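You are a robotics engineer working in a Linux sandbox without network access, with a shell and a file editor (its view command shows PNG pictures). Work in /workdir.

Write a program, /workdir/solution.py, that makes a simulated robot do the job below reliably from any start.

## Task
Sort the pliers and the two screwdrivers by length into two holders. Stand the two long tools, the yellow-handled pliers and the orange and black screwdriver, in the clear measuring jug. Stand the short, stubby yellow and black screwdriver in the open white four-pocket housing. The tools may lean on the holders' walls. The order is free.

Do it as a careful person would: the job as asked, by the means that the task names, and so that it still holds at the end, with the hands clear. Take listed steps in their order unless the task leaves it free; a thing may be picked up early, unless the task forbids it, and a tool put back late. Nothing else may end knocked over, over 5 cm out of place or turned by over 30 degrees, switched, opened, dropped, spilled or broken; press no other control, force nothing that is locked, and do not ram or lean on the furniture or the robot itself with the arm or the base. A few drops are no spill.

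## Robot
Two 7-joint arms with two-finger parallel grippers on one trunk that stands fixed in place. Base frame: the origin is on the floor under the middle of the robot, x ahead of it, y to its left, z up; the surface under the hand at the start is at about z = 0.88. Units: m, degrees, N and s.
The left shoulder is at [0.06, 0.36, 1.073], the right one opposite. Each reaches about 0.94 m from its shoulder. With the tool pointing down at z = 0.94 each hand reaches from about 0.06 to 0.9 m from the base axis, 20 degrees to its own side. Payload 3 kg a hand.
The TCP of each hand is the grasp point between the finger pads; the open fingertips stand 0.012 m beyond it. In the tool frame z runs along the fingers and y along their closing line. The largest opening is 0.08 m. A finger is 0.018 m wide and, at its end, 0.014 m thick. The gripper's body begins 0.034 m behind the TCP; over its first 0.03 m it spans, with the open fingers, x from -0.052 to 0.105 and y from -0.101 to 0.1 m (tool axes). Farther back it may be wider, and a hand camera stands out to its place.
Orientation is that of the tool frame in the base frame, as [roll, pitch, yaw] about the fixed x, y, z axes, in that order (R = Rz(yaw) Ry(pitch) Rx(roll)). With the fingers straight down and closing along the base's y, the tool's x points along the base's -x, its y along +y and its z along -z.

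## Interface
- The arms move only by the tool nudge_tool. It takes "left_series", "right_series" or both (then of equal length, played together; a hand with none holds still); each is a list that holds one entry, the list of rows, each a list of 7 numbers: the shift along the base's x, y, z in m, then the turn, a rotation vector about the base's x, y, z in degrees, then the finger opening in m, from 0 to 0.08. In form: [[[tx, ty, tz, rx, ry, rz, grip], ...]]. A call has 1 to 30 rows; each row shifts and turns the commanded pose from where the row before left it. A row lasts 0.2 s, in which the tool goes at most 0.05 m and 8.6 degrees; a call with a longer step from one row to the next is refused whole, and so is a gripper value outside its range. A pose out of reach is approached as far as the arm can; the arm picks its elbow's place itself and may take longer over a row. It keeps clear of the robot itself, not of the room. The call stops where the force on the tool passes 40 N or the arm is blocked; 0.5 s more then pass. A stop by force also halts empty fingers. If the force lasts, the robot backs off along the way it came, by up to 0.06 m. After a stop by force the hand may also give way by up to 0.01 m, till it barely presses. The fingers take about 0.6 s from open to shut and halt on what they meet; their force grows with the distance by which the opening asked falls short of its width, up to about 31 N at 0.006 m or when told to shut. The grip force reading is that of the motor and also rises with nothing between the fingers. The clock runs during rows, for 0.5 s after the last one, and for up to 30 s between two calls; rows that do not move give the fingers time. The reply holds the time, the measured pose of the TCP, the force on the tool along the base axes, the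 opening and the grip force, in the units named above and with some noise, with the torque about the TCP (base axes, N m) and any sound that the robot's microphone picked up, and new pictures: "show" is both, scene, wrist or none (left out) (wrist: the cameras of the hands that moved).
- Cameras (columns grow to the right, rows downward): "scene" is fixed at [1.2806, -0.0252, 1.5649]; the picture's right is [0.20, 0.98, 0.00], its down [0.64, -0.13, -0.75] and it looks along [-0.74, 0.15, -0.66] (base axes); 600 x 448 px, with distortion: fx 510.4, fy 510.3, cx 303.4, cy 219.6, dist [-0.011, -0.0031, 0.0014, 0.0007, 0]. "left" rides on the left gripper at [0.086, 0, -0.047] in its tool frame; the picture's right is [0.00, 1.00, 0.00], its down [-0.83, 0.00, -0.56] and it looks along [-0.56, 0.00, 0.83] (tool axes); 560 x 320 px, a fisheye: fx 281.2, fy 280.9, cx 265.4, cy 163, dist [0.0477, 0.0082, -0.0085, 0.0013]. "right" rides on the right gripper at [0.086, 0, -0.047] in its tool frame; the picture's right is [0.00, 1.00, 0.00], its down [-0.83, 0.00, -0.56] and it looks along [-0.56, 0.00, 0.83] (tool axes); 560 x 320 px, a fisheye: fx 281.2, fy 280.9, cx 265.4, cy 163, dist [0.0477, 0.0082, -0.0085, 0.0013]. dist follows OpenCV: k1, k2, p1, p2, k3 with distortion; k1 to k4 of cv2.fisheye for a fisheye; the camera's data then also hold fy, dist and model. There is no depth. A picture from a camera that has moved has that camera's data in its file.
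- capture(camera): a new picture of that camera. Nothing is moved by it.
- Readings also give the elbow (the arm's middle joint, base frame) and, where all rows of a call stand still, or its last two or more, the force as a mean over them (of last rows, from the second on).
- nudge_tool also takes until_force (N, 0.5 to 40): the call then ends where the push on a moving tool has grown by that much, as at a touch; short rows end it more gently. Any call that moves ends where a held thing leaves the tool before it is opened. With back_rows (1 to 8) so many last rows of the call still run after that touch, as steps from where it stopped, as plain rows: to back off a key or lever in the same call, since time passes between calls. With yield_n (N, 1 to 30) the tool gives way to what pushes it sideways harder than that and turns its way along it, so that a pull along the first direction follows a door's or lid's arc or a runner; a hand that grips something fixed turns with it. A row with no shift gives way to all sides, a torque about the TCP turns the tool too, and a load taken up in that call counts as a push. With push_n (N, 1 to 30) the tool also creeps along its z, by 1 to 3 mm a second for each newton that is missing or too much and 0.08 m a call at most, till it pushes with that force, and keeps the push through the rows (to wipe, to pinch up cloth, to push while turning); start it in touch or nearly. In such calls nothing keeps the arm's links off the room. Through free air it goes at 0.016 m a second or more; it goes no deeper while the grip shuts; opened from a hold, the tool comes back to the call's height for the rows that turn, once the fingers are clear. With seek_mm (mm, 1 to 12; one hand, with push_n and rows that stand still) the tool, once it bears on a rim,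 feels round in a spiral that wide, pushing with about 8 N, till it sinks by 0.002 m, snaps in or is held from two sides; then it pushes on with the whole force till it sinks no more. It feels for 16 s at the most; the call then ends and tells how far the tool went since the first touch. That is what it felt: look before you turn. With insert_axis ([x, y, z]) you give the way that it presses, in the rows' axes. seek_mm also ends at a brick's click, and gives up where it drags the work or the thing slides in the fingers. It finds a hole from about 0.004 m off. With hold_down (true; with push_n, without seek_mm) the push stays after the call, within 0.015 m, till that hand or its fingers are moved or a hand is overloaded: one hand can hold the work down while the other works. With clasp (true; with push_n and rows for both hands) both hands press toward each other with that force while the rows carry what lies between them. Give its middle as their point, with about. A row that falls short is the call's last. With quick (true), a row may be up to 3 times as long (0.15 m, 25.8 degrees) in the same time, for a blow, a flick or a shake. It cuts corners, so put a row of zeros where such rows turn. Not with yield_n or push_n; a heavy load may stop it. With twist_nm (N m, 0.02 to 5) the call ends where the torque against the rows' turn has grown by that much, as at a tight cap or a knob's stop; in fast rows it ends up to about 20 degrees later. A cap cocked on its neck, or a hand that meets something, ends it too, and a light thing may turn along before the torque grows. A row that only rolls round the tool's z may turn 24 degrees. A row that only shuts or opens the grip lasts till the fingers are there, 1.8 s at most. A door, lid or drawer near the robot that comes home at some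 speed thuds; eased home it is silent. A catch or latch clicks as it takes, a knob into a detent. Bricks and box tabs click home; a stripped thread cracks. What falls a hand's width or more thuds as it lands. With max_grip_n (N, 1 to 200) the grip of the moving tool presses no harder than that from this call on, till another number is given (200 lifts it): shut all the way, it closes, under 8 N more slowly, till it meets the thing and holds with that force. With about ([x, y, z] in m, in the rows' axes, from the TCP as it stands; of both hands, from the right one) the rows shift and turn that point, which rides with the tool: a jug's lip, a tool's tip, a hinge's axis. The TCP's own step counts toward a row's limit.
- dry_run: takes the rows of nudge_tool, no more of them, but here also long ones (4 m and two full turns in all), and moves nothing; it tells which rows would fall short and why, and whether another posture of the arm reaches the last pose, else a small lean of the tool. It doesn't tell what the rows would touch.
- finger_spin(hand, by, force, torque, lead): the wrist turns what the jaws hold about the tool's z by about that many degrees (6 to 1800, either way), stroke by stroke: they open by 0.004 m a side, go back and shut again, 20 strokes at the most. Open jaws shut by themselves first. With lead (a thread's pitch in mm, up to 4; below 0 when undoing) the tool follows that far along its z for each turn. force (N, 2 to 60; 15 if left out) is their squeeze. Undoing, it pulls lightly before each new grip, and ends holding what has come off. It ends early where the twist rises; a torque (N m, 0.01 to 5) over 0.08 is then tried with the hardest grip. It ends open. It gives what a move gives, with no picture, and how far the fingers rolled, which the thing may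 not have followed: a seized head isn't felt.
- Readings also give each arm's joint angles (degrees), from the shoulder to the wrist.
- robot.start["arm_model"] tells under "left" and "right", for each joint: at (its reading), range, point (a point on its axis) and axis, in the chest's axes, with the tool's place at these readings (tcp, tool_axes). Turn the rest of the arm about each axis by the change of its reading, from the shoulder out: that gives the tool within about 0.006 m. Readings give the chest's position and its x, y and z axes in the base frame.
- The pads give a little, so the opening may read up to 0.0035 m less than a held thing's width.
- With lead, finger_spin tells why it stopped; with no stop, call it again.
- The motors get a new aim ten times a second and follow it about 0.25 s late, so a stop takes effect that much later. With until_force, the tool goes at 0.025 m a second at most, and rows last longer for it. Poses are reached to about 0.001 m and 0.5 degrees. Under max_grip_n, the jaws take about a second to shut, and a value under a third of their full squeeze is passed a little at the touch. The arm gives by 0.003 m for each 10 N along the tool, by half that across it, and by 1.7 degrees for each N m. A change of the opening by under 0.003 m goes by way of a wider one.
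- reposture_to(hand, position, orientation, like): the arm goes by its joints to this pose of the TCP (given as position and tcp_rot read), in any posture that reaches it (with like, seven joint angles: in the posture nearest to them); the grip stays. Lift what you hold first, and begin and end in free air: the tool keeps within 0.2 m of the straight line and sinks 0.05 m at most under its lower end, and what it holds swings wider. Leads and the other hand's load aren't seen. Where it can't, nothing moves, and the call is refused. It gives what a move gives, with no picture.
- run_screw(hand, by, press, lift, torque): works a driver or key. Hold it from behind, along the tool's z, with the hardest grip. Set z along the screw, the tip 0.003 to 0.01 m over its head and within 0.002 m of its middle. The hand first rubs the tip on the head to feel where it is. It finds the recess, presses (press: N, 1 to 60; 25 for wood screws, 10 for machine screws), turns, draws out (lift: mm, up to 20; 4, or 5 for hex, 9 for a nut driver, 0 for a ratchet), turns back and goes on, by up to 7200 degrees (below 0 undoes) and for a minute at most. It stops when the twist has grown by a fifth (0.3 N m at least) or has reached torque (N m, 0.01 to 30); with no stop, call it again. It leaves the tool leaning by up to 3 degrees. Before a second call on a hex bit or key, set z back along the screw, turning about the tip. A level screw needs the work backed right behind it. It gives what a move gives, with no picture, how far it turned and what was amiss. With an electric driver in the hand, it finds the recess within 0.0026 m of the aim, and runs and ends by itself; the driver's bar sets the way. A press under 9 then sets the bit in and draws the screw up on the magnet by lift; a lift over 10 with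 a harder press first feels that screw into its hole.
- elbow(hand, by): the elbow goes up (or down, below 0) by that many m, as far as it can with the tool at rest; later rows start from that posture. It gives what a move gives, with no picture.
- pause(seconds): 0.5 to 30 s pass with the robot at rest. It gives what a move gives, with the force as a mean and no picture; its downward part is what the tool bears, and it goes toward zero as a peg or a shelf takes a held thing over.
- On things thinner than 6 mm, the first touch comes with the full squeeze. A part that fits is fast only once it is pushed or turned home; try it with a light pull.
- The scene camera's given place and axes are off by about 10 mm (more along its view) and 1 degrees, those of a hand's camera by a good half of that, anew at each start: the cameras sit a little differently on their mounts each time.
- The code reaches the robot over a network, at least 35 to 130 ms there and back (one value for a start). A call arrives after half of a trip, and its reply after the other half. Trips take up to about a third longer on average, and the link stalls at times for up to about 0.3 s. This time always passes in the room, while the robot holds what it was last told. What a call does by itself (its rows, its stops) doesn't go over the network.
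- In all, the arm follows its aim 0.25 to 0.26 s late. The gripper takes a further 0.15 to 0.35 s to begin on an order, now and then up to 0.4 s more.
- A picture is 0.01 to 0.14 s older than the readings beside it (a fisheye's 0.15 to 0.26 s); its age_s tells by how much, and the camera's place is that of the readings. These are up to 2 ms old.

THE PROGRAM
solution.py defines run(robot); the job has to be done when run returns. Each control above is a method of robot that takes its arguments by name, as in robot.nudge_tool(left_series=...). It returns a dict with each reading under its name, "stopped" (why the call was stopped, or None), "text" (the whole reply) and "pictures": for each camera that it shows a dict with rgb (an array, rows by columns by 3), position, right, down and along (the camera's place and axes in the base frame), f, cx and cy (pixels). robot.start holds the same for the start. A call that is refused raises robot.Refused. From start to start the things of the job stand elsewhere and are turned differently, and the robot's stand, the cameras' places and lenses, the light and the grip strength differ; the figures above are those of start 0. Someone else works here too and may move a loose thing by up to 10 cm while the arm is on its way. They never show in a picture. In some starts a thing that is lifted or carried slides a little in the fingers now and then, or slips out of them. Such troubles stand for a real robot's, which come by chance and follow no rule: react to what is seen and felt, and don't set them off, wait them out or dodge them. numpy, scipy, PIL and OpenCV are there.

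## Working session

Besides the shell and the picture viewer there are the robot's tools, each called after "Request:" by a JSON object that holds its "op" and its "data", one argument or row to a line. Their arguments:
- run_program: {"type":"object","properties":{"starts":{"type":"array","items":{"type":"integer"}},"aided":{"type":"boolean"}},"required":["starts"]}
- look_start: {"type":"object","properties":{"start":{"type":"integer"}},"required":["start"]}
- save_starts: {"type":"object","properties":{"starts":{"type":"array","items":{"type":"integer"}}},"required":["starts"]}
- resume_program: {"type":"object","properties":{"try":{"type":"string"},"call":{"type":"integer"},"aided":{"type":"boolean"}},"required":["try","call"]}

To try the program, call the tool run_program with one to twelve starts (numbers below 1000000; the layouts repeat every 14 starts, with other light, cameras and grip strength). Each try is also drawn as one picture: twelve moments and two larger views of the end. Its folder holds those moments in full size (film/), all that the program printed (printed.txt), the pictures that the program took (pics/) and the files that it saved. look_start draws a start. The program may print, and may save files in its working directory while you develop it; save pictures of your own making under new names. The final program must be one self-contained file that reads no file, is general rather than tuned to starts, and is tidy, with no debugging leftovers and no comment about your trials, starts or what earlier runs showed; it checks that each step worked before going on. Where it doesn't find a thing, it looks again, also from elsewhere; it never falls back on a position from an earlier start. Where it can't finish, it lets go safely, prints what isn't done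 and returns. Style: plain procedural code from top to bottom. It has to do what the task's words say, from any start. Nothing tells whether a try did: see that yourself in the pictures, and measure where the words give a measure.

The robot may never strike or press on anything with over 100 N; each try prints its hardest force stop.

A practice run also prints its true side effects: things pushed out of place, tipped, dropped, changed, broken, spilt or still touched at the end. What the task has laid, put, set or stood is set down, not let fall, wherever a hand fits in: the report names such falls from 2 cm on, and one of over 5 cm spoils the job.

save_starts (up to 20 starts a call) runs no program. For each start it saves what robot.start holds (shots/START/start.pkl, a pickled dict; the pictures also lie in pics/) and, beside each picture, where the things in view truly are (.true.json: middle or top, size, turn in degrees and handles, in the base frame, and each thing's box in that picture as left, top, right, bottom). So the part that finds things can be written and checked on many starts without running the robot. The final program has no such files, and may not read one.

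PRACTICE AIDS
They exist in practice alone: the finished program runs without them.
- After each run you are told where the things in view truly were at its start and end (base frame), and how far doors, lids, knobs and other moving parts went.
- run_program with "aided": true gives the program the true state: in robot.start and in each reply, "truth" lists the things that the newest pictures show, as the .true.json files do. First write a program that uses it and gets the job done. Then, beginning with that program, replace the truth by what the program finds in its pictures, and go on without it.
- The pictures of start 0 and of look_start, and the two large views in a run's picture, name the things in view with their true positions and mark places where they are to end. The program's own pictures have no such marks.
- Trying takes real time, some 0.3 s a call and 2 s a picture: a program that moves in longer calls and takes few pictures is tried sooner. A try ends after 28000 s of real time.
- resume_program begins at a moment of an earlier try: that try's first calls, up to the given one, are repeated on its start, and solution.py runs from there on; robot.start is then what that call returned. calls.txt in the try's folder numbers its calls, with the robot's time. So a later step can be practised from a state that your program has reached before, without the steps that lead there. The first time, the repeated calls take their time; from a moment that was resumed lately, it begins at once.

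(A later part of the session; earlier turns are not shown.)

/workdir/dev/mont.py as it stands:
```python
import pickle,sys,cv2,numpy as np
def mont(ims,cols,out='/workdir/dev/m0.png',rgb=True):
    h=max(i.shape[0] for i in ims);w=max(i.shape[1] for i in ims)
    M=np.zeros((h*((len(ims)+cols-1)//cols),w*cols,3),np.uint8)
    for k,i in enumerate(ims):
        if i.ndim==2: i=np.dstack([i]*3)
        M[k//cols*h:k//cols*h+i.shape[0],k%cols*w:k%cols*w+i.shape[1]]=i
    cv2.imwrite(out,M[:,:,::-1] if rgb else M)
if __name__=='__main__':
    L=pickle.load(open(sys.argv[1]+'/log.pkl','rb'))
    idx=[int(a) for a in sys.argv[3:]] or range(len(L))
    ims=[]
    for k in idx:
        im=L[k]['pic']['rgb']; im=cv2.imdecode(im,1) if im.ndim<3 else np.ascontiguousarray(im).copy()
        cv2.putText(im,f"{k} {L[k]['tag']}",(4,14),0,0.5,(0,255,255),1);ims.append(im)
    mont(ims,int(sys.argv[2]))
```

Request:
{"op": "run_program", "data": {
  "starts": [174,175,176,177,178,179,180,181,182,183,184,185],
  "aided": false
}}

```text
start 174: the program ran to its end; ended at 310 s after 187 calls; force stops 0; side effects: none; picture: runs/051_start174/film.png
truly, at the start (base frame, m): pliers middle [0.578, -0.327, 0.888], turned 132.0 degrees; jug top [0.79, 0.108, 0.884], turned -42.0 degrees; cross screwdriver middle [0.58, 0.28, 0.895], turned 53.0 degrees; stubby screwdriver middle [0.512, -0.059, 0.896], turned 63.0 degrees; housing top [0.731, -0.113, 0.884], turned 170.0 degrees; module housing middle [0.731, -0.113, 0.905], turned 170.0 degrees; knurled terminal nut middle [0.865, -0.24, 0.946], turned -94.0 degrees; knurled terminal nut middle [0.804, 0.25, 0.946], turned -87.0 degrees; knurled terminal nut middle [0.855, -0.379, 0.946], turned -94.0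 degrees; battery module middle [0.86, -0.31, 0.913], turned -94.0 degrees; knurled terminal nut middle [0.796, 0.39, 0.946], turned -87.0 degrees; battery module middle [0.8, 0.32, 0.913], turned -87.0 degrees; measuring jug middle [0.801, 0.098, 0.952], turned -42.0 degrees; sponge middle [0.8, -0.525, 0.896]
truly, at the end (base frame, m): pliers middle [0.774, 0.105, 0.964], turned 39.0 degrees; jug top [0.79, 0.108, 0.884], turned -42.0 degrees; cross screwdriver middle [0.782, 0.137, 0.985], turned -114.0 degrees; stubby screwdriver middle [0.801, -0.128, 0.931], turned -155.0 degrees; housing top [0.731, -0.113, 0.884], turned 170.0 degrees
truly, parts that move: emergency stop button slides from 0 (shut) to 8 (open) mm: 0 at the start, 0 to 0 on the way, 0 at the end; test button slides from 0 (shut) to 3 (open) mm: -0 at the start, -0 to -0 on the way, -0 at the end; reset button slides from 0 (shut) to 3 (open) mm: -0 at the start, -0 to -0 on the way, -0 at the end; probe switch turns from 0 (shut) to 90 (open) degrees: 0 at the start, 0 to 0 on the way, 0 at the end; test range dial turns from 0 (shut) to 90 (open) degrees: 0 at the start, 0 to 0 on the way, 0 at the end; tester power switch turns from 0 (shut) to 90 (open) degrees: 90 at the start, 90 to 90 on the way, 90 at the end; right clamp arm turns from 0 (shut) to 85 (open) degrees: 0 at the start, 0 to 0 on the way, 0 at the end; air shut-off valve turns from 0 (shut) to 90 (open) degrees: 90 at the start, 90 to 90 on the way, 90 at the end
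Done: stand the stubby screwdriver in the housing.
Done: stand the pliers in the jug.
Done: stand the long screwdriver in the jug.

start 175: the program ran to its end; ended at 806 s after 443 calls; force stops 0; side effects: none; picture: runs/051_start175/film.png
truly, at the start (base frame, m): pliers middle [0.648, -0.255, 0.888], turned 138.0 degrees; jug top [0.778, 0.143, 0.884], turned -113.0 degrees; cross screwdriver middle [0.598, 0.326, 0.895], turned -102.0 degrees; stubby screwdriver middle [0.482, 0.088, 0.896], turned 111.0 degrees; housing top [0.811, -0.057, 0.884], turned 11.0 degrees; knurled terminal nut middle [0.754, 0.3, 0.946], turned -87.0 degrees; knurled terminal nut middle [0.746, 0.44, 0.946], turned -87.0 degrees; knurled terminal nut middle [0.815, -0.19, 0.946], turned -94.0 degrees; battery module middle [0.75, 0.37, 0.913], turned -87.0 degrees; knurled terminal nut middle [0.805, -0.33, 0.946], turned -94.0 degrees; battery module middle [0.81, -0.26, 0.913], turned -94.0 degrees; module housing middle [0.811, -0.057, 0.905], turned 11.0 degrees; measuring jug middle [0.772, 0.13, 0.952], turned -113.0 degrees; sponge middle [0.75, -0.475, 0.896]; test range dial middle [0.92, 0.345, 0.93], turned to 0.0 degrees (shut 0.0, open 90.0); tester power switch middle [0.92, 0.425, 0.93], turned to 90.0 degrees (shut 0.0, open 90.0)
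truly, at the end (base frame, m): pliers middle [0.797, 0.153, 0.965], turned 157.0 degrees; jug top [0.779, 0.143, 0.884], turned -114.0 degrees; cross screwdriver middle [0.75, 0.13, 0.983], turned -5.0 degrees; stubby screwdriver middle [0.737, -0.066, 0.931], turned 85.0 degrees; housing top [0.811, -0.057, 0.884], turned 11.0 degrees
truly, parts that move: test range dial turns from 0 (shut) to 90 (open) degrees: 0 at the start, 0 to 0 on the way, 0 at the end; tester power switch turns from 0 (shut) to 90 (open) degrees: 90 at the start, 90 to 90 on the way, 90 at the end; emergency stop button slides from 0 (shut) to 8 (open) mm: 0 at the start, 0 to 0 on the way, 0 at the end; test button slides from 0 (shut) to 3 (open) mm: -0 at the start, -0 to -0 on the way, -0 at the end; probe switch turns from 0 (shut) to 90 (open) degrees: 0 at the start, 0 to 0 on the way, 0 at the end; reset button slides from 0 (shut) to 3 (open) mm: -0 at the start, -0 to -0 on the way, -0 at the end; charge start button slides from 0 (shut) to 3 (open) mm: -0 at the start, -0 to -0 on the way, -0 at the end; test probe slides from 0 (shut) to 35 (open) mm: -0 at the start, -0 to -0 on the way, -0 at the end
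Not seen where expected: the stubby screwdriver.
Slipped out of the right hand: the stubby screwdriver.
Slipped out of the right hand: the pliers.
Slipped out of the right hand: the pliers.
Slipped out of the left hand: the pliers.
Done: stand the stubby screwdriver in the housing.
Done: stand the pliers in the jug.
Done: stand the long screwdriver in the jug.

start 176: the program ran to its end; ended at 507 s after 297 calls; force stops 0; side effects: none; picture: runs/051_start176/film.png
truly, at the start (base frame, m): pliers middle [0.66, -0.362, 0.888], turned -134.0 degrees; jug top [0.72, 0.092, 0.884], turned 107.0 degrees; cross screwdriver middle [0.57, 0.288, 0.895], turned 0.0 degrees; stubby screwdriver middle [0.566, -0.013, 0.896], turned -150.0 degrees; housing top [0.847, -0.108, 0.884], turned -14.0 degrees; measuring jug middle [0.716, 0.106, 0.952], turned 107.0 degrees; knurled terminal nut middle [0.804, 0.25, 0.946], turned -87.0 degrees; battery module middle [0.8, 0.32, 0.913], turned -87.0 degrees; knurled terminal nut middle [0.796, 0.39, 0.946], turned -87.0 degrees; knurled terminal nut middle [0.855, -0.38, 0.946], turned -94.0 degrees; knurled terminal nut middle [0.865, -0.24, 0.946], turned -94.0 degrees; battery module middle [0.86, -0.31, 0.913], turned -94.0 degrees; sponge middle [0.8, -0.525, 0.896]; probe switch middle [0.97, 0.215, 0.93], turned to 0.0 degrees (shut 0.0, open 90.0); test button middle [0.976, 0.157, 0.93], slid to -0.0 (shut 0.0, open 0.003); test range dial middle [0.97, 0.295, 0.93], turned to 0.0 degrees (shut 0.0, open 90.0)
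truly, at the end (base frame, m): pliers middle [0.73, 0.106, 0.965], turned -120.0 degrees; jug top [0.721, 0.092, 0.884], turned 108.0 degrees; cross screwdriver middle [0.703, 0.102, 0.977], turned -109.0 degrees; stubby screwdriver middle [0.77, -0.088, 0.931], turned 175.0 degrees; housing top [0.847, -0.108, 0.884], turned -14.0 degrees
truly, parts that move: probe switch turns from 0 (shut) to 90 (open) degrees: 0 at the start, 0 to 0 on the way, 0 at the end; test button slides from 0 (shut) to 3 (open) mm: -0 at the start, -0 to -0 on the way, -0 at the end; test range dial turns from 0 (shut) to 90 (open) degrees: 0 at the start, 0 to 0 on the way, 0 at the end; emergency stop button slides from 0 (shut) to 8 (open) mm: 0 at the start, 0 to 0 on the way, 0 at the end; reset button slides from 0 (shut) to 3 (open) mm: -0 at the start, -0 to -0 on the way, -0 at the end; tester power switch turns from 0 (shut) to 90 (open) degrees: 90 at the start, 90 to 90 on the way, 90 at the end; right clamp arm turns from 0 (shut) to 85 (open) degrees: 0 at the start, 0 to 0 on the way, 0 at the end; air shut-off valve turns from 0 (shut) to 90 (open) degrees: 90 at the start, 90 to 90 on the way, 90 at the end
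Slipped out of the right hand: the pliers.
Slipped out of the right hand: the pliers.
Done: stand the stubby screwdriver in the housing.
Done: stand the pliers in the jug.
Done: stand the long screwdriver in the jug.

start 177: the program ran to its end; ended at 554 s after 312 calls; force stops 0; side effects: none; picture: runs/051_start177/film.png
truly, at the start (base frame, m): pliers middle [0.602, -0.236, 0.888], turned 7.0 degrees; jug top [0.839, 0.152, 0.884], turned 92.0 degrees; cross screwdriver middle [0.474, 0.242, 0.895], turned 77.0 degrees; stubby screwdriver middle [0.502, -0.07, 0.896], turned 47.0 degrees; housing top [0.739, -0.04, 0.884], turned -152.0 degrees; knurled terminal nut middle [0.754, 0.3, 0.946], turned -87.0 degrees; module housing middle [0.739, -0.04, 0.905], turned -152.0 degrees; knurled terminal nut middle [0.815, -0.19, 0.946], turned -94.0 degrees; battery module middle [0.75, 0.37, 0.913], turned -87.0 degrees; knurled terminal nut middle [0.805, -0.33, 0.946], turned -94.0 degrees; battery module middle [0.81, -0.26, 0.913], turned -94.0 degrees; measuring jug middle [0.839, 0.167, 0.952], turned 92.0 degrees; knurled terminal nut middle [0.746, 0.44, 0.946], turned -87.0 degrees; sponge middle [0.75, -0.475, 0.896]
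truly, at the end (base frame, m): pliers middle [0.87, 0.137, 0.963], turned -179.0 degrees; jug top [0.865, 0.155, 0.884], turned 96.0 degrees; cross screwdriver middle [0.847, 0.155, 0.976], turned 69.0 degrees; stubby screwdriver middle [0.673, -0.074, 0.931], turned -178.0 degrees; housing top [0.739, -0.04, 0.884], turned -152.0 degrees
truly, parts that move: emergency stop button slides from 0 (shut) to 8 (open) mm: 0 at the start, 0 to 0 on the way, 0 at the end; test button slides from 0 (shut) to 3 (open) mm: -0 at the start, -0 to -0 on the way, -0 at the end; reset button slides from 0 (shut) to 3 (open) mm: -0 at the start, -0 to -0 on the way, -0 at the end; probe switch turns from 0 (shut) to 90 (open) degrees: 0 at the start, 0 to 0 on the way, 0 at the end; test range dial turns from 0 (shut) to 90 (open) degrees: 0 at the start, 0 to 0 on the way, 0 at the end; tester power switch turns from 0 (shut) to 90 (open) degrees: 90 at the start, 90 to 90 on the way, 90 at the end; charge start button slides from 0 (shut) to 3 (open) mm: -0 at the start, -0 to -0 on the way, -0 at the end; test probe slides from 0 (shut) to 35 (open) mm: -0 at the start, -0 to -0 on the way, -0 at the end
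Shifted in the fingers: the stubby screwdriver.
Slipped out of the right hand: the pliers.
Slipped out of the left hand: the pliers.
Slipped out of the left hand: the pliers.
Done: stand the stubby screwdriver in the housing.
Done: stand the pliers in the jug.
Done: stand the long screwdriver in the jug.

start 178: the program ran to its end; ended at 519 s after 305 calls; force stops 0; side effects: none; picture: runs/051_start178/film.png
truly, at the start (base frame, m): pliers middle [0.561, -0.112, 0.888], turned -60.0 degrees; jug top [0.641, 0.124, 0.884], turned -84.0 degrees; cross screwdriver middle [0.589, 0.338, 0.895], turned 146.0 degrees; stubby screwdriver middle [0.492, 0.118, 0.896], turned -115.0 degrees; housing top [0.85, 0.072, 0.884], turned -79.0 degrees; knurled terminal nut middle [0.754, 0.3, 0.946], turned -87.0 degrees; knurled terminal nut middle [0.746, 0.44, 0.946], turned -87.0 degrees; measuring jug middle [0.642, 0.109, 0.952], turned -84.0 degrees; battery module middle [0.75, 0.37, 0.913], turned -87.0 degrees; knurled terminal nut middle [0.815, -0.19, 0.946], turned -94.0 degrees; knurled terminal nut middle [0.805, -0.33, 0.946], turned -94.0 degrees; battery module middle [0.81, -0.26, 0.913], turned -94.0 degrees
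truly, at the end (base frame, m): pliers middle [0.653, 0.18, 0.967], turned -133.0 degrees; jug top [0.644, 0.155, 0.884], turned -84.0 degrees; cross screwdriver middle [0.64, 0.144, 0.975], turned 1.0 degrees; stubby screwdriver middle [0.861, -0.002, 0.931], turned -162.0 degrees; housing top [0.85, 0.072, 0.884], turned -79.0 degrees
truly, parts that move: emergency stop button slides from 0 (shut) to 8 (open) mm: 0 at the start, 0 to 0 on the way, 0 at the end; test button slides from 0 (shut) to 3 (open) mm: -0 at the start, -0 to -0 on the way, -0 at the end; reset button slides from 0 (shut) to 3 (open) mm: -0 at the start, -0 to -0 on the way, -0 at the end; probe switch turns from 0 (shut) to 90 (open) degrees: 0 at the start, 0 to 0 on the way, 0 at the end; test range dial turns from 0 (shut) to 90 (open) degrees: 0 at the start, 0 to 0 on the way, 0 at the end; tester power switch turns from 0 (shut) to 90 (open) degrees: 90 at the start, 90 to 90 on the way, 90 at the end; charge start button slides from 0 (shut) to 3 (open) mm: -0 at the start, -0 to -0 on the way, -0 at the end; test probe slides from 0 (shut) to 35 (open) mm: -0 at the start, -0 to -0 on the way, -0 at the end
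Not seen where expected: the jug.
Done: stand the stubby screwdriver in the housing.
Done: stand the pliers in the jug.
Done: stand the long screwdriver in the jug.

start 179: the program ran to its end; ended at 368 s after 232 calls; force stops 0; side effects: none; picture: runs/051_start179/film.png
truly, at the start (base frame, m): pliers middle [0.613, -0.321, 0.888], turned 7.0 degrees; jug top [0.77, 0.15, 0.884], turned 90.0 degrees; cross screwdriver middle [0.554, 0.278, 0.895], turned 106.0 degrees; stubby screwdriver middle [0.573, -0.026, 0.896], turned 62.0 degrees; housing top [0.745, -0.025, 0.884], turned -156.0 degrees; measuring jug middle [0.77, 0.165, 0.952], turned 90.0 degrees; knurled terminal nut middle [0.804, 0.3, 0.946], turned -87.0 degrees; module housing middle [0.745, -0.025, 0.905], turned -156.0 degrees; knurled terminal nut middle [0.865, -0.19, 0.946], turned -94.0 degrees; knurled terminal nut middle [0.796, 0.44, 0.946], turned -87.0 degrees; battery module middle [0.8, 0.37, 0.913], turned -87.0 degrees
truly, at the end (base frame, m): pliers middle [0.748, 0.16, 0.967], turned 8.0 degrees; jug top [0.77, 0.15, 0.884], turned 90.0 degrees; cross screwdriver middle [0.79, 0.173, 0.983], turned -110.0 degrees; stubby screwdriver middle [0.812, 0.003, 0.931], turned -113.0 degrees; housing top [0.745, -0.025, 0.884], turned -156.0 degrees
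truly, parts that move: test button slides from 0 (shut) to 3 (open) mm: -0 at the start, -0 to -0 on the way, -0 at the end; emergency stop button slides from 0 (shut) to 8 (open) mm: 0 at the start, 0 to 0 on the way, 0 at the end; reset button slides from 0 (shut) to 3 (open) mm: -0 at the start, -0 to -0 on the way, -0 at the end; probe switch turns from 0 (shut) to 90 (open) degrees: 0 at the start, 0 to 0 on the way, 0 at the end; test range dial turns from 0 (shut) to 90 (open) degrees: 0 at the start, 0 to 0 on the way, 0 at the end; tester power switch turns from 0 (shut) to 90 (open) degrees: 90 at the start, 90 to 90 on the way, 90 at the end; right clamp arm turns from 0 (shut) to 85 (open) degrees: 0 at the start, 0 to 0 on the way, 0 at the end; air shut-off valve turns from 0 (shut) to 90 (open) degrees: 90 at the start, 90 to 90 on the way, 90 at the end
Done: stand the stubby screwdriver in the housing.
Done: stand the pliers in the jug.
Done: stand the long screwdriver in the jug.

start 180: the program ran to its end; ended at 613 s after 346 calls; force stops 0; side effects: none; picture: runs/051_start180/film.png
truly, at the start (base frame, m): pliers middle [0.68, -0.234, 0.888], turned 172.0 degrees; jug top [0.81, 0.178, 0.884], turned 3.0 degrees; cross screwdriver middle [0.549, 0.184, 0.895], turned -148.0 degrees; stubby screwdriver middle [0.59, 0.049, 0.896], turned -41.0 degrees; housing top [0.732, -0.033, 0.884], turned 74.0 degrees; module housing middle [0.732, -0.033, 0.905], turned 74.0 degrees; knurled terminal nut middle [0.865, -0.14, 0.946], turned -94.0 degrees; knurled terminal nut middle [0.855, -0.279, 0.946], turned -94.0 degrees; battery module middle [0.86, -0.21, 0.913], turned -94.0 degrees; knurled terminal nut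 middle [0.804, 0.35, 0.946], turned -87.0 degrees; measuring jug middle [0.825, 0.179, 0.952], turned 3.0 degrees; sponge middle [0.8, -0.425, 0.896]; battery module middle [0.8, 0.42, 0.913], turned -87.0 degrees; knurled terminal nut middle [0.796, 0.49, 0.946], turned -87.0 degrees
truly, at the end (base frame, m): pliers middle [0.826, 0.19, 0.966], turned -111.0 degrees; jug top [0.809, 0.178, 0.884], turned 3.0 degrees; cross screwdriver middle [0.78, 0.173, 0.983], turned 67.0 degrees; stubby screwdriver middle [0.711, -0.102, 0.931], turned 120.0 degrees; housing top [0.732, -0.033, 0.884], turned 74.0 degrees
truly, parts that move: test button slides from 0 (shut) to 3 (open) mm: -0 at the start, -0 to -0 on the way, -0 at the end; probe switch turns from 0 (shut) to 90 (open) degrees: 0 at the start, 0 to 0 on the way, 0 at the end; test range dial turns from 0 (shut) to 90 (open) degrees: 0 at the start, 0 to 0 on the way, 0 at the end; tester power switch turns from 0 (shut) to 90 (open) degrees: 90 at the start, 90 to 90 on the way, 90 at the end; emergency stop button slides from 0 (shut) to 8 (open) mm: 0 at the start, 0 to 0 on the way, 0 at the end; reset button slides from 0 (shut) to 3 (open) mm: -0 at the start, -0 to -0 on the way, -0 at the end; right clamp arm turns from 0 (shut) to 85 (open) degrees: 0 at the start, 0 to 0 on the way, 0 at the end; air shut-off valve turns from 0 (shut) to 90 (open) degrees: 90 at the start, 90 to 90 on the way, 90 at the end
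Slipped out of the left hand: the stubby screwdriver.
Slipped out of the right hand: the stubby screwdriver.
Slipped out of the right hand: the pliers.
Done: stand the stubby screwdriver in the housing.
Done: stand the pliers in the jug.
Done: stand the long screwdriver in the jug.

start 181: the program ran to its end; ended at 733 s after 415 calls; force stops 0; side effects: none; picture: runs/051_start181/film.png
truly, at the start (base frame, m): pliers middle [0.648, -0.144, 0.888], turned 79.0 degrees; jug top [0.889, 0.148, 0.884], turned -14.0 degrees; cross screwdriver middle [0.646, 0.358, 0.895], turned -101.0 degrees; stubby screwdriver middle [0.604, 0.182, 0.896], turned 48.0 degrees; housing top [0.75, -0.07, 0.884], turned 90.0 degrees; module housing middle [0.75, -0.07, 0.905], turned 90.0 degrees; knurled terminal nut middle [0.865, -0.19, 0.946], turned -94.0 degrees; battery module middle [0.86, -0.26, 0.913], turned -94.0 degrees; knurled terminal nut middle [0.855, -0.329, 0.946], turned -94.0 degrees; knurled terminal nut middle [0.804, 0.3, 0.946], turned -87.0 degrees; knurled terminal nut middle [0.796, 0.44, 0.946], turned -87.0 degrees; battery module middle [0.8, 0.37, 0.913], turned -87.0 degrees; measuring jug middle [0.903, 0.145, 0.952], turned -14.0 degrees; sponge middle [0.8, -0.475, 0.896]
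truly, at the end (base frame, m): pliers middle [0.911, 0.163, 0.968], turned 176.0 degrees; jug top [0.889, 0.149, 0.884], turned -14.0 degrees; cross screwdriver middle [0.86, 0.151, 0.981], turned -34.0 degrees; stubby screwdriver middle [0.748, -0.141, 0.931], turned 147.0 degrees; housing top [0.75, -0.07, 0.884], turned 90.0 degrees
truly, parts that move: test button slides from 0 (shut) to 3 (open) mm: -0 at the start, -0 to -0 on the way, -0 at the end; emergency stop button slides from 0 (shut) to 8 (open) mm: 0 at the start, 0 to 0 on the way, 0 at the end; reset button slides from 0 (shut) to 3 (open) mm: -0 at the start, -0 to -0 on the way, -0 at the end; probe switch turns from 0 (shut) to 90 (open) degrees: 0 at the start, 0 to 0 on the way, 0 at the end; test range dial turns from 0 (shut) to 90 (open) degrees: 0 at the start, 0 to 0 on the way, 0 at the end; tester power switch turns from 0 (shut) to 90 (open) degrees: 90 at the start, 90 to 90 on the way, 90 at the end; right clamp arm turns from 0 (shut) to 85 (open) degrees: 0 at the start, 0 to 0 on the way, 0 at the end; sprung test pins slides from 0 (shut) to 8 (open) mm: -0 at the start, -0 to -0 on the way, -0 at the end
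Slipped out of the left hand: the stubby screwdriver.
Slipped out of the left hand: the stubby screwdriver.
The fingers did not get down to the long screwdriver.
Slipped out of the left hand: the long screwdriver.
Done: stand the stubby screwdriver in the housing.
Done: stand the pliers in the jug.
Done: stand the long screwdriver in the jug.

start 182: the program ran to its end; ended at 363 s after 229 calls; force stops 0; side effects: none; picture: runs/051_start182/film.png
truly, at the start (base frame, m): pliers middle [0.649, -0.206, 0.888], turned -163.0 degrees; jug top [0.705, 0.215, 0.884], turned -63.0 degrees; cross screwdriver middle [0.639, 0.454, 0.895], turned 136.0 degrees; stubby screwdriver middle [0.529, 0.132, 0.896], turned -35.0 degrees; knurled terminal nut middle [0.865, -0.14, 0.946], turned -94.0 degrees; measuring jug middle [0.712, 0.202, 0.952], turned -63.0 degrees; knurled terminal nut middle [0.855, -0.279, 0.946], turned -94.0 degrees; battery module middle [0.86, -0.21, 0.913], turned -94.0 degrees; knurled terminal nut middle [0.804, 0.35, 0.946], turned -87.0 degrees; module housing middle [0.789, 0.041, 0.905], turned 178.0 degrees; knurled terminal nut middle [0.796, 0.49, 0.946], turned -87.0 degrees; battery module middle [0.8, 0.42, 0.913], turned -87.0 degrees; sponge middle [0.8, -0.425, 0.896]; hex key middle [0.93, -0.41, 0.882], turned 110.0 degrees; reset button middle [1.018, 0.337, 1.044], slid to -0.0 (shut 0.0, open 0.003); probe switch middle [0.97, 0.315, 0.93], turned to 0.0 degrees (shut 0.0, open 90.0)
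truly, at the end (base frame, m): pliers middle [0.711, 0.241, 0.967], turned -134.0 degrees; jug top [0.705, 0.215, 0.884], turned -63.0 degrees; cross screwdriver middle [0.671, 0.207, 0.984], turned -36.0 degrees; stubby screwdriver middle [0.711, 0.043, 0.931], turned -160.0 degrees; housing top [0.789, 0.041, 0.884], turned 178.0 degrees
truly, parts that move: reset button slides from 0 (shut) to 3 (open) mm: -0 at the start, -0 to -0 on the way, -0 at the end; probe switch turns from 0 (shut) to 90 (open) degrees: 0 at the start, 0 to 0 on the way, 0 at the end; test range dial turns from 0 (shut) to 90 (open) degrees: 0 at the start, 0 to 0 on the way, 0 at the end; test button slides from 0 (shut) to 3 (open) mm: -0 at the start, -0 to -0 on the way, -0 at the end; emergency stop button slides from 0 (shut) to 8 (open) mm: 0 at the start, 0 to 0 on the way, 0 at the end; tester power switch turns from 0 (shut) to 90 (open) degrees: 90 at the start, 90 to 90 on the way, 90 at the end; charge start button slides from 0 (shut) to 3 (open) mm: -0 at the start, -0 to -0 on the way, -0 at the end; charge mode dial turns from 0 (shut) to 90 (open) degrees: 0 at the start, 0 to 0 on the way, 0 at the end
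Done: stand the stubby screwdriver in the housing.
Done: stand the pliers in the jug.
Done: stand the long screwdriver in the jug.

start 183: the program ran to its end; ended at 597 s after 345 calls; force stops 0; side effects: none; picture: runs/051_start183/film.png
truly, at the start (base frame, m): pliers middle [0.565, -0.123, 0.888], turned -110.0 degrees; jug top [0.77, 0.1, 0.884], turned 90.0 degrees; cross screwdriver middle [0.575, 0.291, 0.895], turned -3.0 degrees; stubby screwdriver middle [0.556, 0.12, 0.896], turned -29.0 degrees; housing top [0.742, -0.088, 0.884], turned 127.0 degrees; module housing middle [0.742, -0.088, 0.905], turned 127.0 degrees; knurled terminal nut middle [0.865, -0.24, 0.946], turned -94.0 degrees; knurled terminal nut middle [0.796, 0.39, 0.946], turned -87.0 degrees; knurled terminal nut middle [0.804, 0.25, 0.946], turned -87.0 degrees; battery module middle [0.8, 0.32, 0.913], turned -87.0 degrees; measuring jug middle [0.77, 0.115, 0.952], turned 90.0 degrees; battery module middle [0.86, -0.31, 0.913], turned -94.0 degrees; knurled terminal nut middle [0.855, -0.379, 0.946], turned -94.0 degrees; reset button middle [1.018, 0.237, 1.044], slid to -0.0 (shut 0.0, open 0.003)
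truly, at the end (base frame, m): pliers middle [0.796, 0.106, 0.968], turned -177.0 degrees; jug top [0.77, 0.1, 0.884], turned 90.0 degrees; cross screwdriver middle [0.771, 0.104, 0.974], turned -120.0 degrees; stubby screwdriver middle [0.695, -0.031, 0.931], turned -158.0 degrees; housing top [0.742, -0.088, 0.884], turned 127.0 degrees
truly, parts that move: reset button slides from 0 (shut) to 3 (open) mm: -0 at the start, -0 to -0 on the way, -0 at the end; emergency stop button slides from 0 (shut) to 8 (open) mm: 0 at the start, 0 to 0 on the way, 0 at the end; test button slides from 0 (shut) to 3 (open) mm: -0 at the start, -0 to -0 on the way, -0 at the end; probe switch turns from 0 (shut) to 90 (open) degrees: 0 at the start, 0 to 0 on the way, 0 at the end; test range dial turns from 0 (shut) to 90 (open) degrees: 0 at the start, 0 to 0 on the way, 0 at the end; tester power switch turns from 0 (shut) to 90 (open) degrees: 90 at the start, 90 to 90 on the way, 90 at the end; right clamp arm turns from 0 (shut) to 85 (open) degrees: 0 at the start, 0 to 0 on the way, 0 at the end
Slipped out of the left hand: the pliers.
Slipped out of the left hand: the long screwdriver.
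Done: stand the stubby screwdriver in the housing.
Done: stand the pliers in the jug.
Done: stand the long screwdriver in the jug.

start 184: the program ran to its end; ended at 371 s after 245 calls; force stops 0; side effects: none; picture: runs/051_start184/film.png
truly, at the start (base frame, m): pliers middle [0.688, -0.217, 0.888], turned -114.0 degrees; jug top [0.82, 0.1, 0.884], turned 90.0 degrees; cross screwdriver middle [0.61, 0.308, 0.895], turned 104.0 degrees; stubby screwdriver middle [0.663, 0.149, 0.896], turned -17.0 degrees; housing top [0.915, -0.06, 0.884], turned -167.0 degrees; knurled terminal nut middle [0.854, 0.25, 0.946], turned -87.0 degrees; knurled terminal nut middle [0.846, 0.39, 0.946], turned -87.0 degrees; measuring jug middle [0.82, 0.115, 0.952], turned 90.0 degrees; battery module middle [0.85, 0.32, 0.913], turned -87.0 degrees
truly, at the end (base frame, m): pliers middle [0.797, 0.108, 0.967], turned 5.0 degrees; jug top [0.819, 0.099, 0.884], turned 90.0 degrees; cross screwdriver middle [0.82, 0.117, 0.973], turned -26.0 degrees; stubby screwdriver middle [0.839, -0.077, 0.931], turned -173.0 degrees; housing top [0.915, -0.06, 0.884], turned -167.0 degrees
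truly, parts that move: test button slides from 0 (shut) to 3 (open) mm: -0 at the start, -0 to -0 on the way, -0 at the end; reset button slides from 0 (shut) to 3 (open) mm: -0 at the start, -0 to -0 on the way, -0 at the end; emergency stop button slides from 0 (shut) to 8 (open) mm: 0 at the start, 0 to 0 on the way, 0 at the end; probe switch turns from 0 (shut) to 90 (open) degrees: 0 at the start, 0 to 0 on the way, 0 at the end; test range dial turns from 0 (shut) to 90 (open) degrees: 0 at the start, 0 to 0 on the way, 0 at the end; tester power switch turns from 0 (shut) to 90 (open) degrees: 90 at the start, 90 to 90 on the way, 90 at the end; right clamp arm turns from 0 (shut) to 85 (open) degrees: 0 at the start, 0 to 0 on the way, 0 at the end; air shut-off valve turns from 0 (shut) to 90 (open) degrees: 90 at the start, 90 to 90 on the way, 90 at the end
Done: stand the stubby screwdriver in the housing.
Done: stand the pliers in the jug.
Done: stand the long screwdriver in the jug.

start 185: the program ran to its end; ended at 660 s after 368 calls; force stops 0; side effects: none; picture: runs/051_start185/film.png
truly, at the start (base frame, m): pliers middle [0.666, -0.25, 0.888], turned 145.0 degrees; jug top [0.936, 0.188, 0.884], turned 154.0 degrees; cross screwdriver middle [0.674, 0.38, 0.895], turned -10.0 degrees; stubby screwdriver middle [0.644, 0.157, 0.896], turned 19.0 degrees; knurled terminal nut middle [0.854, 0.35, 0.946], turned -87.0 degrees; knurled terminal nut middle [0.846, 0.49, 0.946], turned -87.0 degrees; module housing middle [0.829, 0.032, 0.905], turned 177.0 degrees; battery module middle [0.85, 0.42, 0.913], turned -87.0 degrees
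truly, at the end (base frame, m): pliers middle [0.923, 0.209, 0.967], turned -23.0 degrees; jug top [0.936, 0.188, 0.884], turned 154.0 degrees; cross screwdriver middle [0.913, 0.194, 0.983], turned 51.0 degrees; stubby screwdriver middle [0.753, 0.037, 0.931], turned 151.0 degrees; housing top [0.829, 0.032, 0.884], turned 177.0 degrees
truly, parts that move: emergency stop button slides from 0 (shut) to 8 (open) mm: 0 at the start, 0 to 0 on the way, 0 at the end; reset button slides from 0 (shut) to 3 (open) mm: -0 at the start, -0 to -0 on the way, -0 at the end; test button slides from 0 (shut) to 3 (open) mm: -0 at the start, -0 to -0 on the way, -0 at the end; probe switch turns from 0 (shut) to 90 (open) degrees: 0 at the start, 0 to 0 on the way, 0 at the end; test range dial turns from 0 (shut) to 90 (open) degrees: 0 at the start, 0 to 0 on the way, 0 at the end; tester power switch turns from 0 (shut) to 90 (open) degrees: 90 at the start, 90 to 90 on the way, 90 at the end; right clamp arm turns from 0 (shut) to 85 (open) degrees: 0 at the start, 0 to 0 on the way, 0 at the end; air shut-off valve turns from 0 (shut) to 90 (open) degrees: 90 at the start, 90 to 90 on the way, 90 at the end
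Not seen where expected: the pliers.
Slipped out of the left hand: the pliers.
Slipped out of the left hand: the long screwdriver.
Done: stand the stubby screwdriver in the housing.
Done: stand the pliers in the jug.
Done: stand the long screwdriver in the jug.
```

View /workdir/runs/051_start177/film.png

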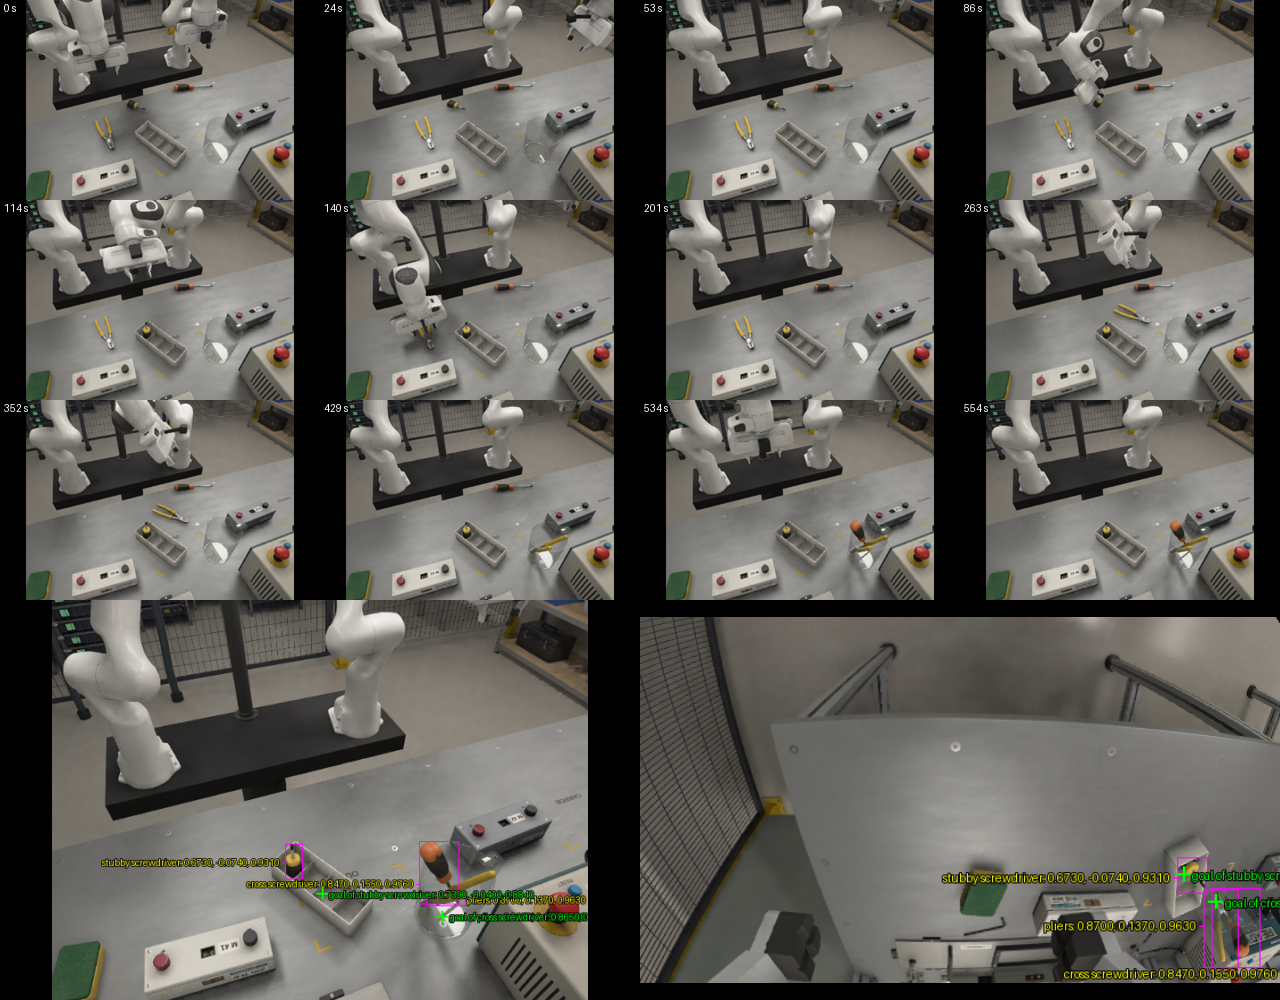

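View /workdir/runs/051_start178/film.png

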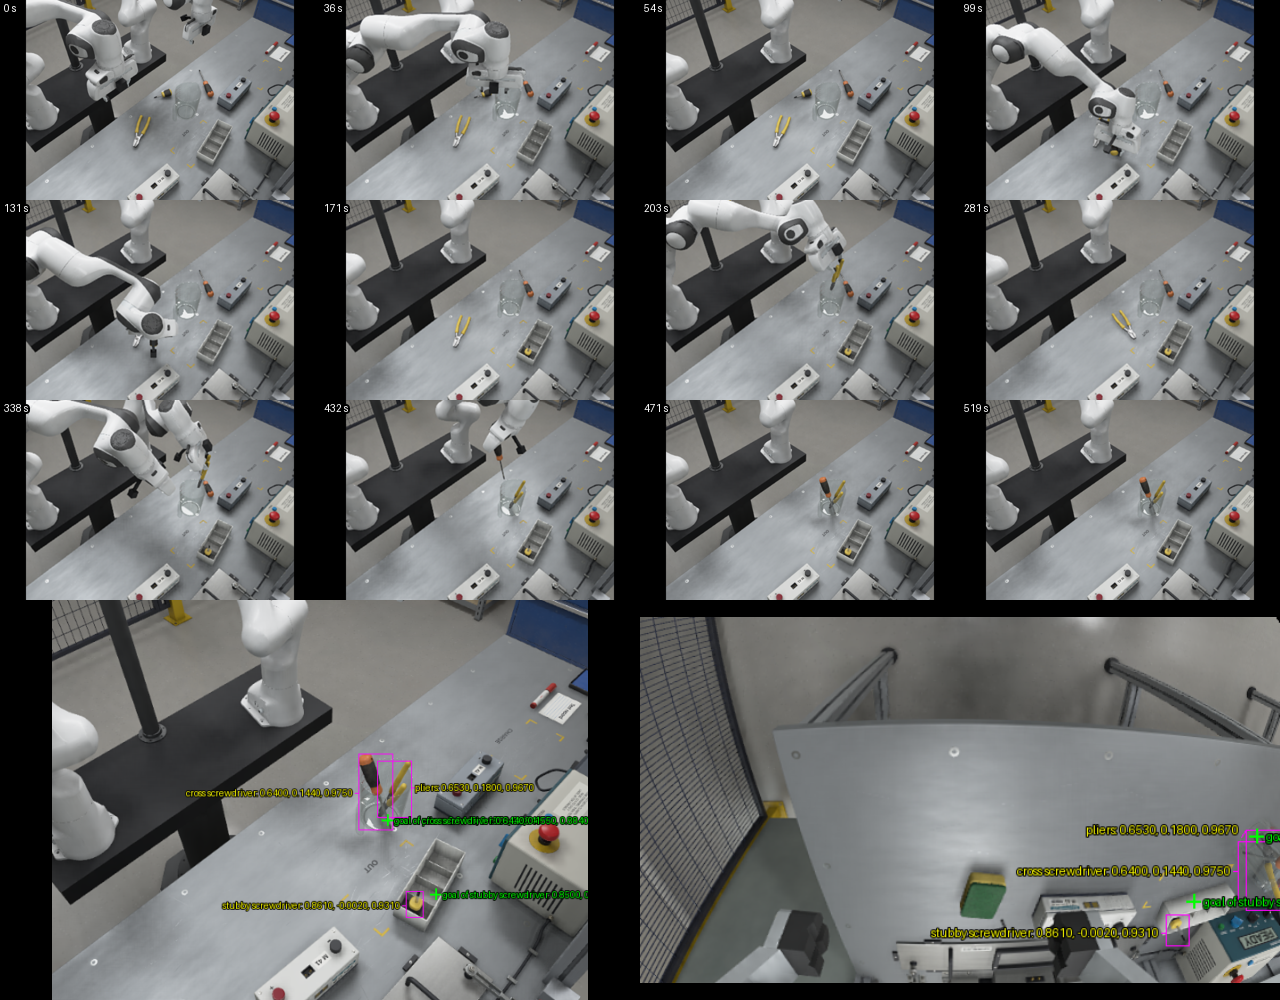

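```bash
cd /workdir && md5sum solution.py dev/final_candidate_1.py runs/050_start162/solution.py runs/051_start185/solution.py; grep -n "trace\|truth\|open(\|pickle\|sleep" solution.py; echo "--- slips"; grep -c "Slipped" runs/05[01]_start*/printed.txt | grep -v ":0"; cat runs/05[01]_start*/printed.txt | sed 's/ of the .* hand//' | sort | uniq -c
```

```text
3b0012bf8f81fcfac96f63d9e3779861  solution.py
3b0012bf8f81fcfac96f63d9e3779861  dev/final_candidate_1.py
3b0012bf8f81fcfac96f63d9e3779861  runs/050_start162/solution.py
3b0012bf8f81fcfac96f63d9e3779861  runs/051_start185/solution.py
--- slips
runs/050_start169/printed.txt:2
runs/050_start171/printed.txt:6
runs/051_start175/printed.txt:4
runs/051_start176/printed.txt:2
runs/051_start177/printed.txt:3
runs/051_start180/printed.txt:3
runs/051_start181/printed.txt:3
runs/051_start183/printed.txt:2
runs/051_start185/printed.txt:2
     24 Done: stand the long screwdriver in the jug.
     24 Done: stand the pliers in the jug.
     24 Done: stand the stubby screwdriver in the housing.
      1 Not seen where expected: the jug.
      1 Not seen where expected: the pliers.
      3 Not seen where expected: the stubby screwdriver.
      1 Shifted in the fingers: the stubby screwdriver.
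      3 Slipped out: the long screwdriver.
     17 Slipped out: the pliers.
      7 Slipped out: the stubby screwdriver.
      1 The fingers did not get down to the long screwdriver.
```

```bash
cd /workdir && for r in 051_start178 050_start164 051_start177; do echo == $r; ls runs/$r/film; ls runs/$r/pics | grep scene | grep png | tr '\n' ' '; echo; done; cat runs/051_start178/pics/$(ls runs/051_start178/pics | grep scene | grep json | head -1) | head -c 700; echo; sed -n 1,40p dev/lab.py
```

```text
== 051_start178
00_0s.png
01_36s.png
02_54s.png
03_99s.png
04_131s.png
05_171s.png
06_203s.png
07_281s.png
08_338s.png
09_432s.png
10_471s.png
11_519s.png
000_scene.png 044_scene.png 102_scene.png 110_scene.png 129_scene.png 152_scene.png 201_scene.png 225_scene.png 231_scene.png 244_scene.png 290_scene.png 296_scene.png 311_scene.png 343_scene.png 
== 050_start164
00_0s.png
01_24s.png
02_47s.png
03_79s.png
04_104s.png
05_135s.png
06_151s.png
07_184s.png
08_220s.png
09_283s.png
10_321s.png
11_369s.png
000_scene.png 044_scene.png 101_scene.png 110_scene.png 129_scene.png 152_scene.png 157_scene.png 173_scene.png 217_scene.png 223_scene.png 238_scene.png 271_scene.png 
== 051_start177
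00_0s.png
01_24s.png
02_53s.png
03_86s.png
04_114s.png
05_140s.png
06_201s.png
07_263s.png
08_352s.png
09_429s.png
10_534s.png
11_554s.png
000_scene.png 044_scene.png 068_scene.png 077_scene.png 093_scene.png 147_scene.png 225_scene.png 278_scene.png 298_scene.png 305_scene.png 319_scene.png 351_scene.png 
{"position": [1.097, -0.5241, 1.8937], "right": [0.7099, 0.7043, 0.0], "down": [0.5313, -0.5355, -0.6565], "along": [-0.4624, 0.466, -0.7543], "f": 597.5, "cx": 303.4, "cy": 219.6, "fy": 597.4, "dist": [-0.011, -0.0031, 0.0014, 0.0007, 0], "model": "radial", "age_s": 0.063}
import glob,pickle,sys,time,json,os
import numpy as np,cv2
sys.path.insert(0,'/workdir/dev')
from mont import mont
np.set_printoptions(precision=4,suppress=True,linewidth=170)
for f in sorted(glob.glob('/workdir/src/*.py')): exec(compile(open(f).read(),f,'exec'))
def trace(*a): pass
def load(run,idx=None):
    L=pickle.load(open(f'/workdir/runs/{run}/log.pkl','rb'))
    for k in MOUNT: MOUNT[k]=np.zeros(6)
    for f in (f'/workdir/dev/mount_{run}.pkl',f'/workdir/runs/{run}/mount.pkl'):
        if os.path.exists(f): MOUNT.update(pickle.load(open(f,'rb')))
    V=[];T={}
    for k,e in enumerate(L):
        if idx is not None and k not in idx: continue
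        hands=[]
        if e['pic']['rgb'].ndim<3: e['pic']['rgb']=cv2.imdecode(e['pic']['rgb'],1)
        if 'state' in e:
            STATE.update(e['state']);hands=[(hand_pose(h),STATE[h+'_grip_width']) for h in SIDES]
        v=make_view(e['pic'],e['cam'],hands);v.update({a:e.get(a) for a in('tag','truth','state','world','held')});V.append(v)
        for t in e['truth'] or []:
            n={'cross screwdriver':'long screwdriver'}.get(t['name'],t['name'])
            if n in('battery module','knurled terminal nut'): n+=str(round(t['centre'][1],1))
            T.setdefault(n,t)
    return V,T
RUNS=[f'007_start{s}' for s in range(20,32)]
def overlay(v,name,pose,size=110,zoom=4,layer=None,spread=None):
    tool=TOOLS[name];c,r,lv=tool_stations(tool,0.002);c=c+lv*spread_of(pose);P=pose[0]+c@pose[1].T
    eye=camera_pose(v)[0];ac=unit(np.cross(pose[1][:,0],eye-P));tw=np.cross(ac,pose[1][:,0])
    pts=np.vstack([P+ac*r[:,None],P-ac*r[:,None]])
    marks=[pose[0]+s*pose[1][:,0]+np.interp(s,c[:len(c)//(2 if name=='pliers' else 1),0],r[:len(c)//(2 if name=='pliers' else 1)])*(np.cos(a)*tw[0]+np.sin(a)*ac[0]) for b in tool['painted']+tool['dark'] for s in b for a in np.linspace(-1.5,1.5,9)]
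    u,w=project(v,pts);cu,cw=np.median(u),np.median(w)
    M=np.array([[zoom,0,zoom*(size/2-cu)],[0,zoom,zoom*(size/2-cw)]],float)
    src=v['rgb'] if layer is None else (np.dstack([v[tool['paint']],v['dark'],1-v['clear']])*255).astype(np.uint8)
    im=cv2.warpAffine(np.ascontiguousarray(src),M,(int(size*zoom),)*2,flags=cv2.INTER_CUBIC)
    if layer is None: im=(255*(im/255.)**0.7).astype(np.uint8)
    for Q,col in((pts,(0,255,255)),(np.array(marks),(255,0,255))):
        for a,b in zip(*project(v,Q)):
            if abs(a)<1e4 and abs(b)<1e4: cv2.circle(im,(int(M[0,0]*a+M[0,2]),int(M[1,1]*b+M[1,2])),1,col,-1)
    return im
```

```bash
cd /workdir && cat dev/shim.py | head -70; for r in runs/0*_start{108,122,136,150,10,24,52,66}; do [ -d $r ] && echo $r; done
```

```text
# ---- development logger (not part of the final program)
import pickle as _pk, time as _tm, traceback as _tb
_LOG, _TXT, _TRUTH = [], [], {}
_NAMES = {"cross screwdriver": "long screwdriver"}
np.set_printoptions(precision=4, suppress=True, linewidth=200)
def _fmt(v):
    if isinstance(v, tuple) and len(v) in (2, 3) and getattr(v[1], "shape", None) == (3, 3):
        return f"[{v[0][0]:.4f} {v[0][1]:.4f} {v[0][2]:.4f} yaw {bearing(v[1][:, 0]):.1f} inc {np.degrees(np.arcsin(-v[1][2, 0])):.1f}" + (f" sp {v[2]:.1f}]" if len(v) > 2 and v[2] else "]")
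    if isinstance(v, (float, np.floating)): return f"{v:.4g}"
    if isinstance(v, (tuple, list)): return "(" + " ".join(_fmt(x) for x in v) + ")"
    return str(v)
def trace(*a):
    line = f"{STATE.get('time_s', 0):6.1f} c{_N[0]} p{len(_LOG)} " + " ".join(_fmt(v) for v in a)
    t = _TRUTH.get(a[1]) if len(a) > 1 and isinstance(a[1], str) else None
    if t and a[0] in ("survey", "confirm", "held", "standing", "holder"):
        if "top" in t: line += f"  T{t['top'][:2]} {t['yaw']}"
        elif len(a) > 3 and isinstance(a[3], tuple):
            mid = a[3][0] + a[3][1][:, 0] * TOOLS[a[1]]["length"] / 2
            line += f"  dT{np.round((mid - t['centre']) * 1000).astype(int)}"
            if a[0] == "held": line += f" dE{np.round((a[4][0] + a[4][1][:, 0] * TOOLS[a[1]]['length'] / 2 - t['centre']) * 1000).astype(int)}"
            if a[0] in ("held", "standing") and t.get("handles"): line += f" Tinc {np.degrees(np.arcsin(unit(np.subtract(t['handles'][0], t['centre']))[2])):.0f}"
    _TXT.append(line)
_N = [0]
_print = print
def print(*a):
    trace("PRINT", " ".join(map(str, a))); _print(*a)
def _small(p): return dict(p, rgb=cv2.imencode(".jpg", p["rgb"], [cv2.IMWRITE_JPEG_QUALITY, 97, cv2.IMWRITE_JPEG_SAMPLING_FACTOR, cv2.IMWRITE_JPEG_SAMPLING_FACTOR_444])[1])
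class _Spy:
    def __init__(s, r): s.r, s.start, s.Refused = r, r.start, r.Refused
    def __getattr__(s, k):
        def call(**kw):
            _N[0] += 1
            try: reply = getattr(s.r, k)(**kw)
            except s.r.Refused as e:
                trace("REFUSED", k, str(e)[:200]); raise
            for t in reply.get("truth") or []: _TRUTH[_NAMES.get(t["name"], t["name"])] = t
            if k == "capture":
                _LOG.append(dict(cam=kw["camera"], pic=_small(reply["pictures"][kw["camera"]]), truth=reply.get("truth"), tag="", world=dict(WORLD), held=dict(HELD),
                                 state={a: b for a, b in STATE.items() if a not in ("pictures", "text", "truth", "arm_model")}))
            elif k == "dry_run":
                if "every row" not in reply["text"]: trace("dry", reply["text"][:150])
            else:
                extra = [l[:100] for l in reply["text"].split("\n") if l and "joints allow" not in l and not l.startswith(("left_", "right_", "chest", "time"))]
                if extra or k != "nudge_tool": trace("reply", k, *extra)
            return reply
        return call
_run, _move = run, move
def move(robot, hand, path, *a, **kw):
    ok = _move(robot, hand, path, *a, **kw)
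    if not ok and not STATE["stopped"]: trace("SHORT", hand, apart(hand_pose(hand), path[-1]), STATE[hand + "_joint angles"])
    return ok
def run(robot):
    t0 = _tm.time()
    try: _run(_Spy(robot))
    except Exception:
        _TXT.append(_tb.format_exc()); _print(_tb.format_exc()[-600:])
    trace("end", _tm.time() - t0)
    open("trace.txt", "w").write("\n".join(_TXT) + "\n")
    _pk.dump(_LOG, open("log.pkl", "wb")); _pk.dump(MOUNT, open("mount.pkl", "wb"))
runs/028_start108
runs/030_start108
runs/035_start108
runs/036_start122
runs/038_start136
runs/047_start150
runs/007_start24
runs/022_start52
runs/023_start66
runs/025_start66
runs/026_start66
```

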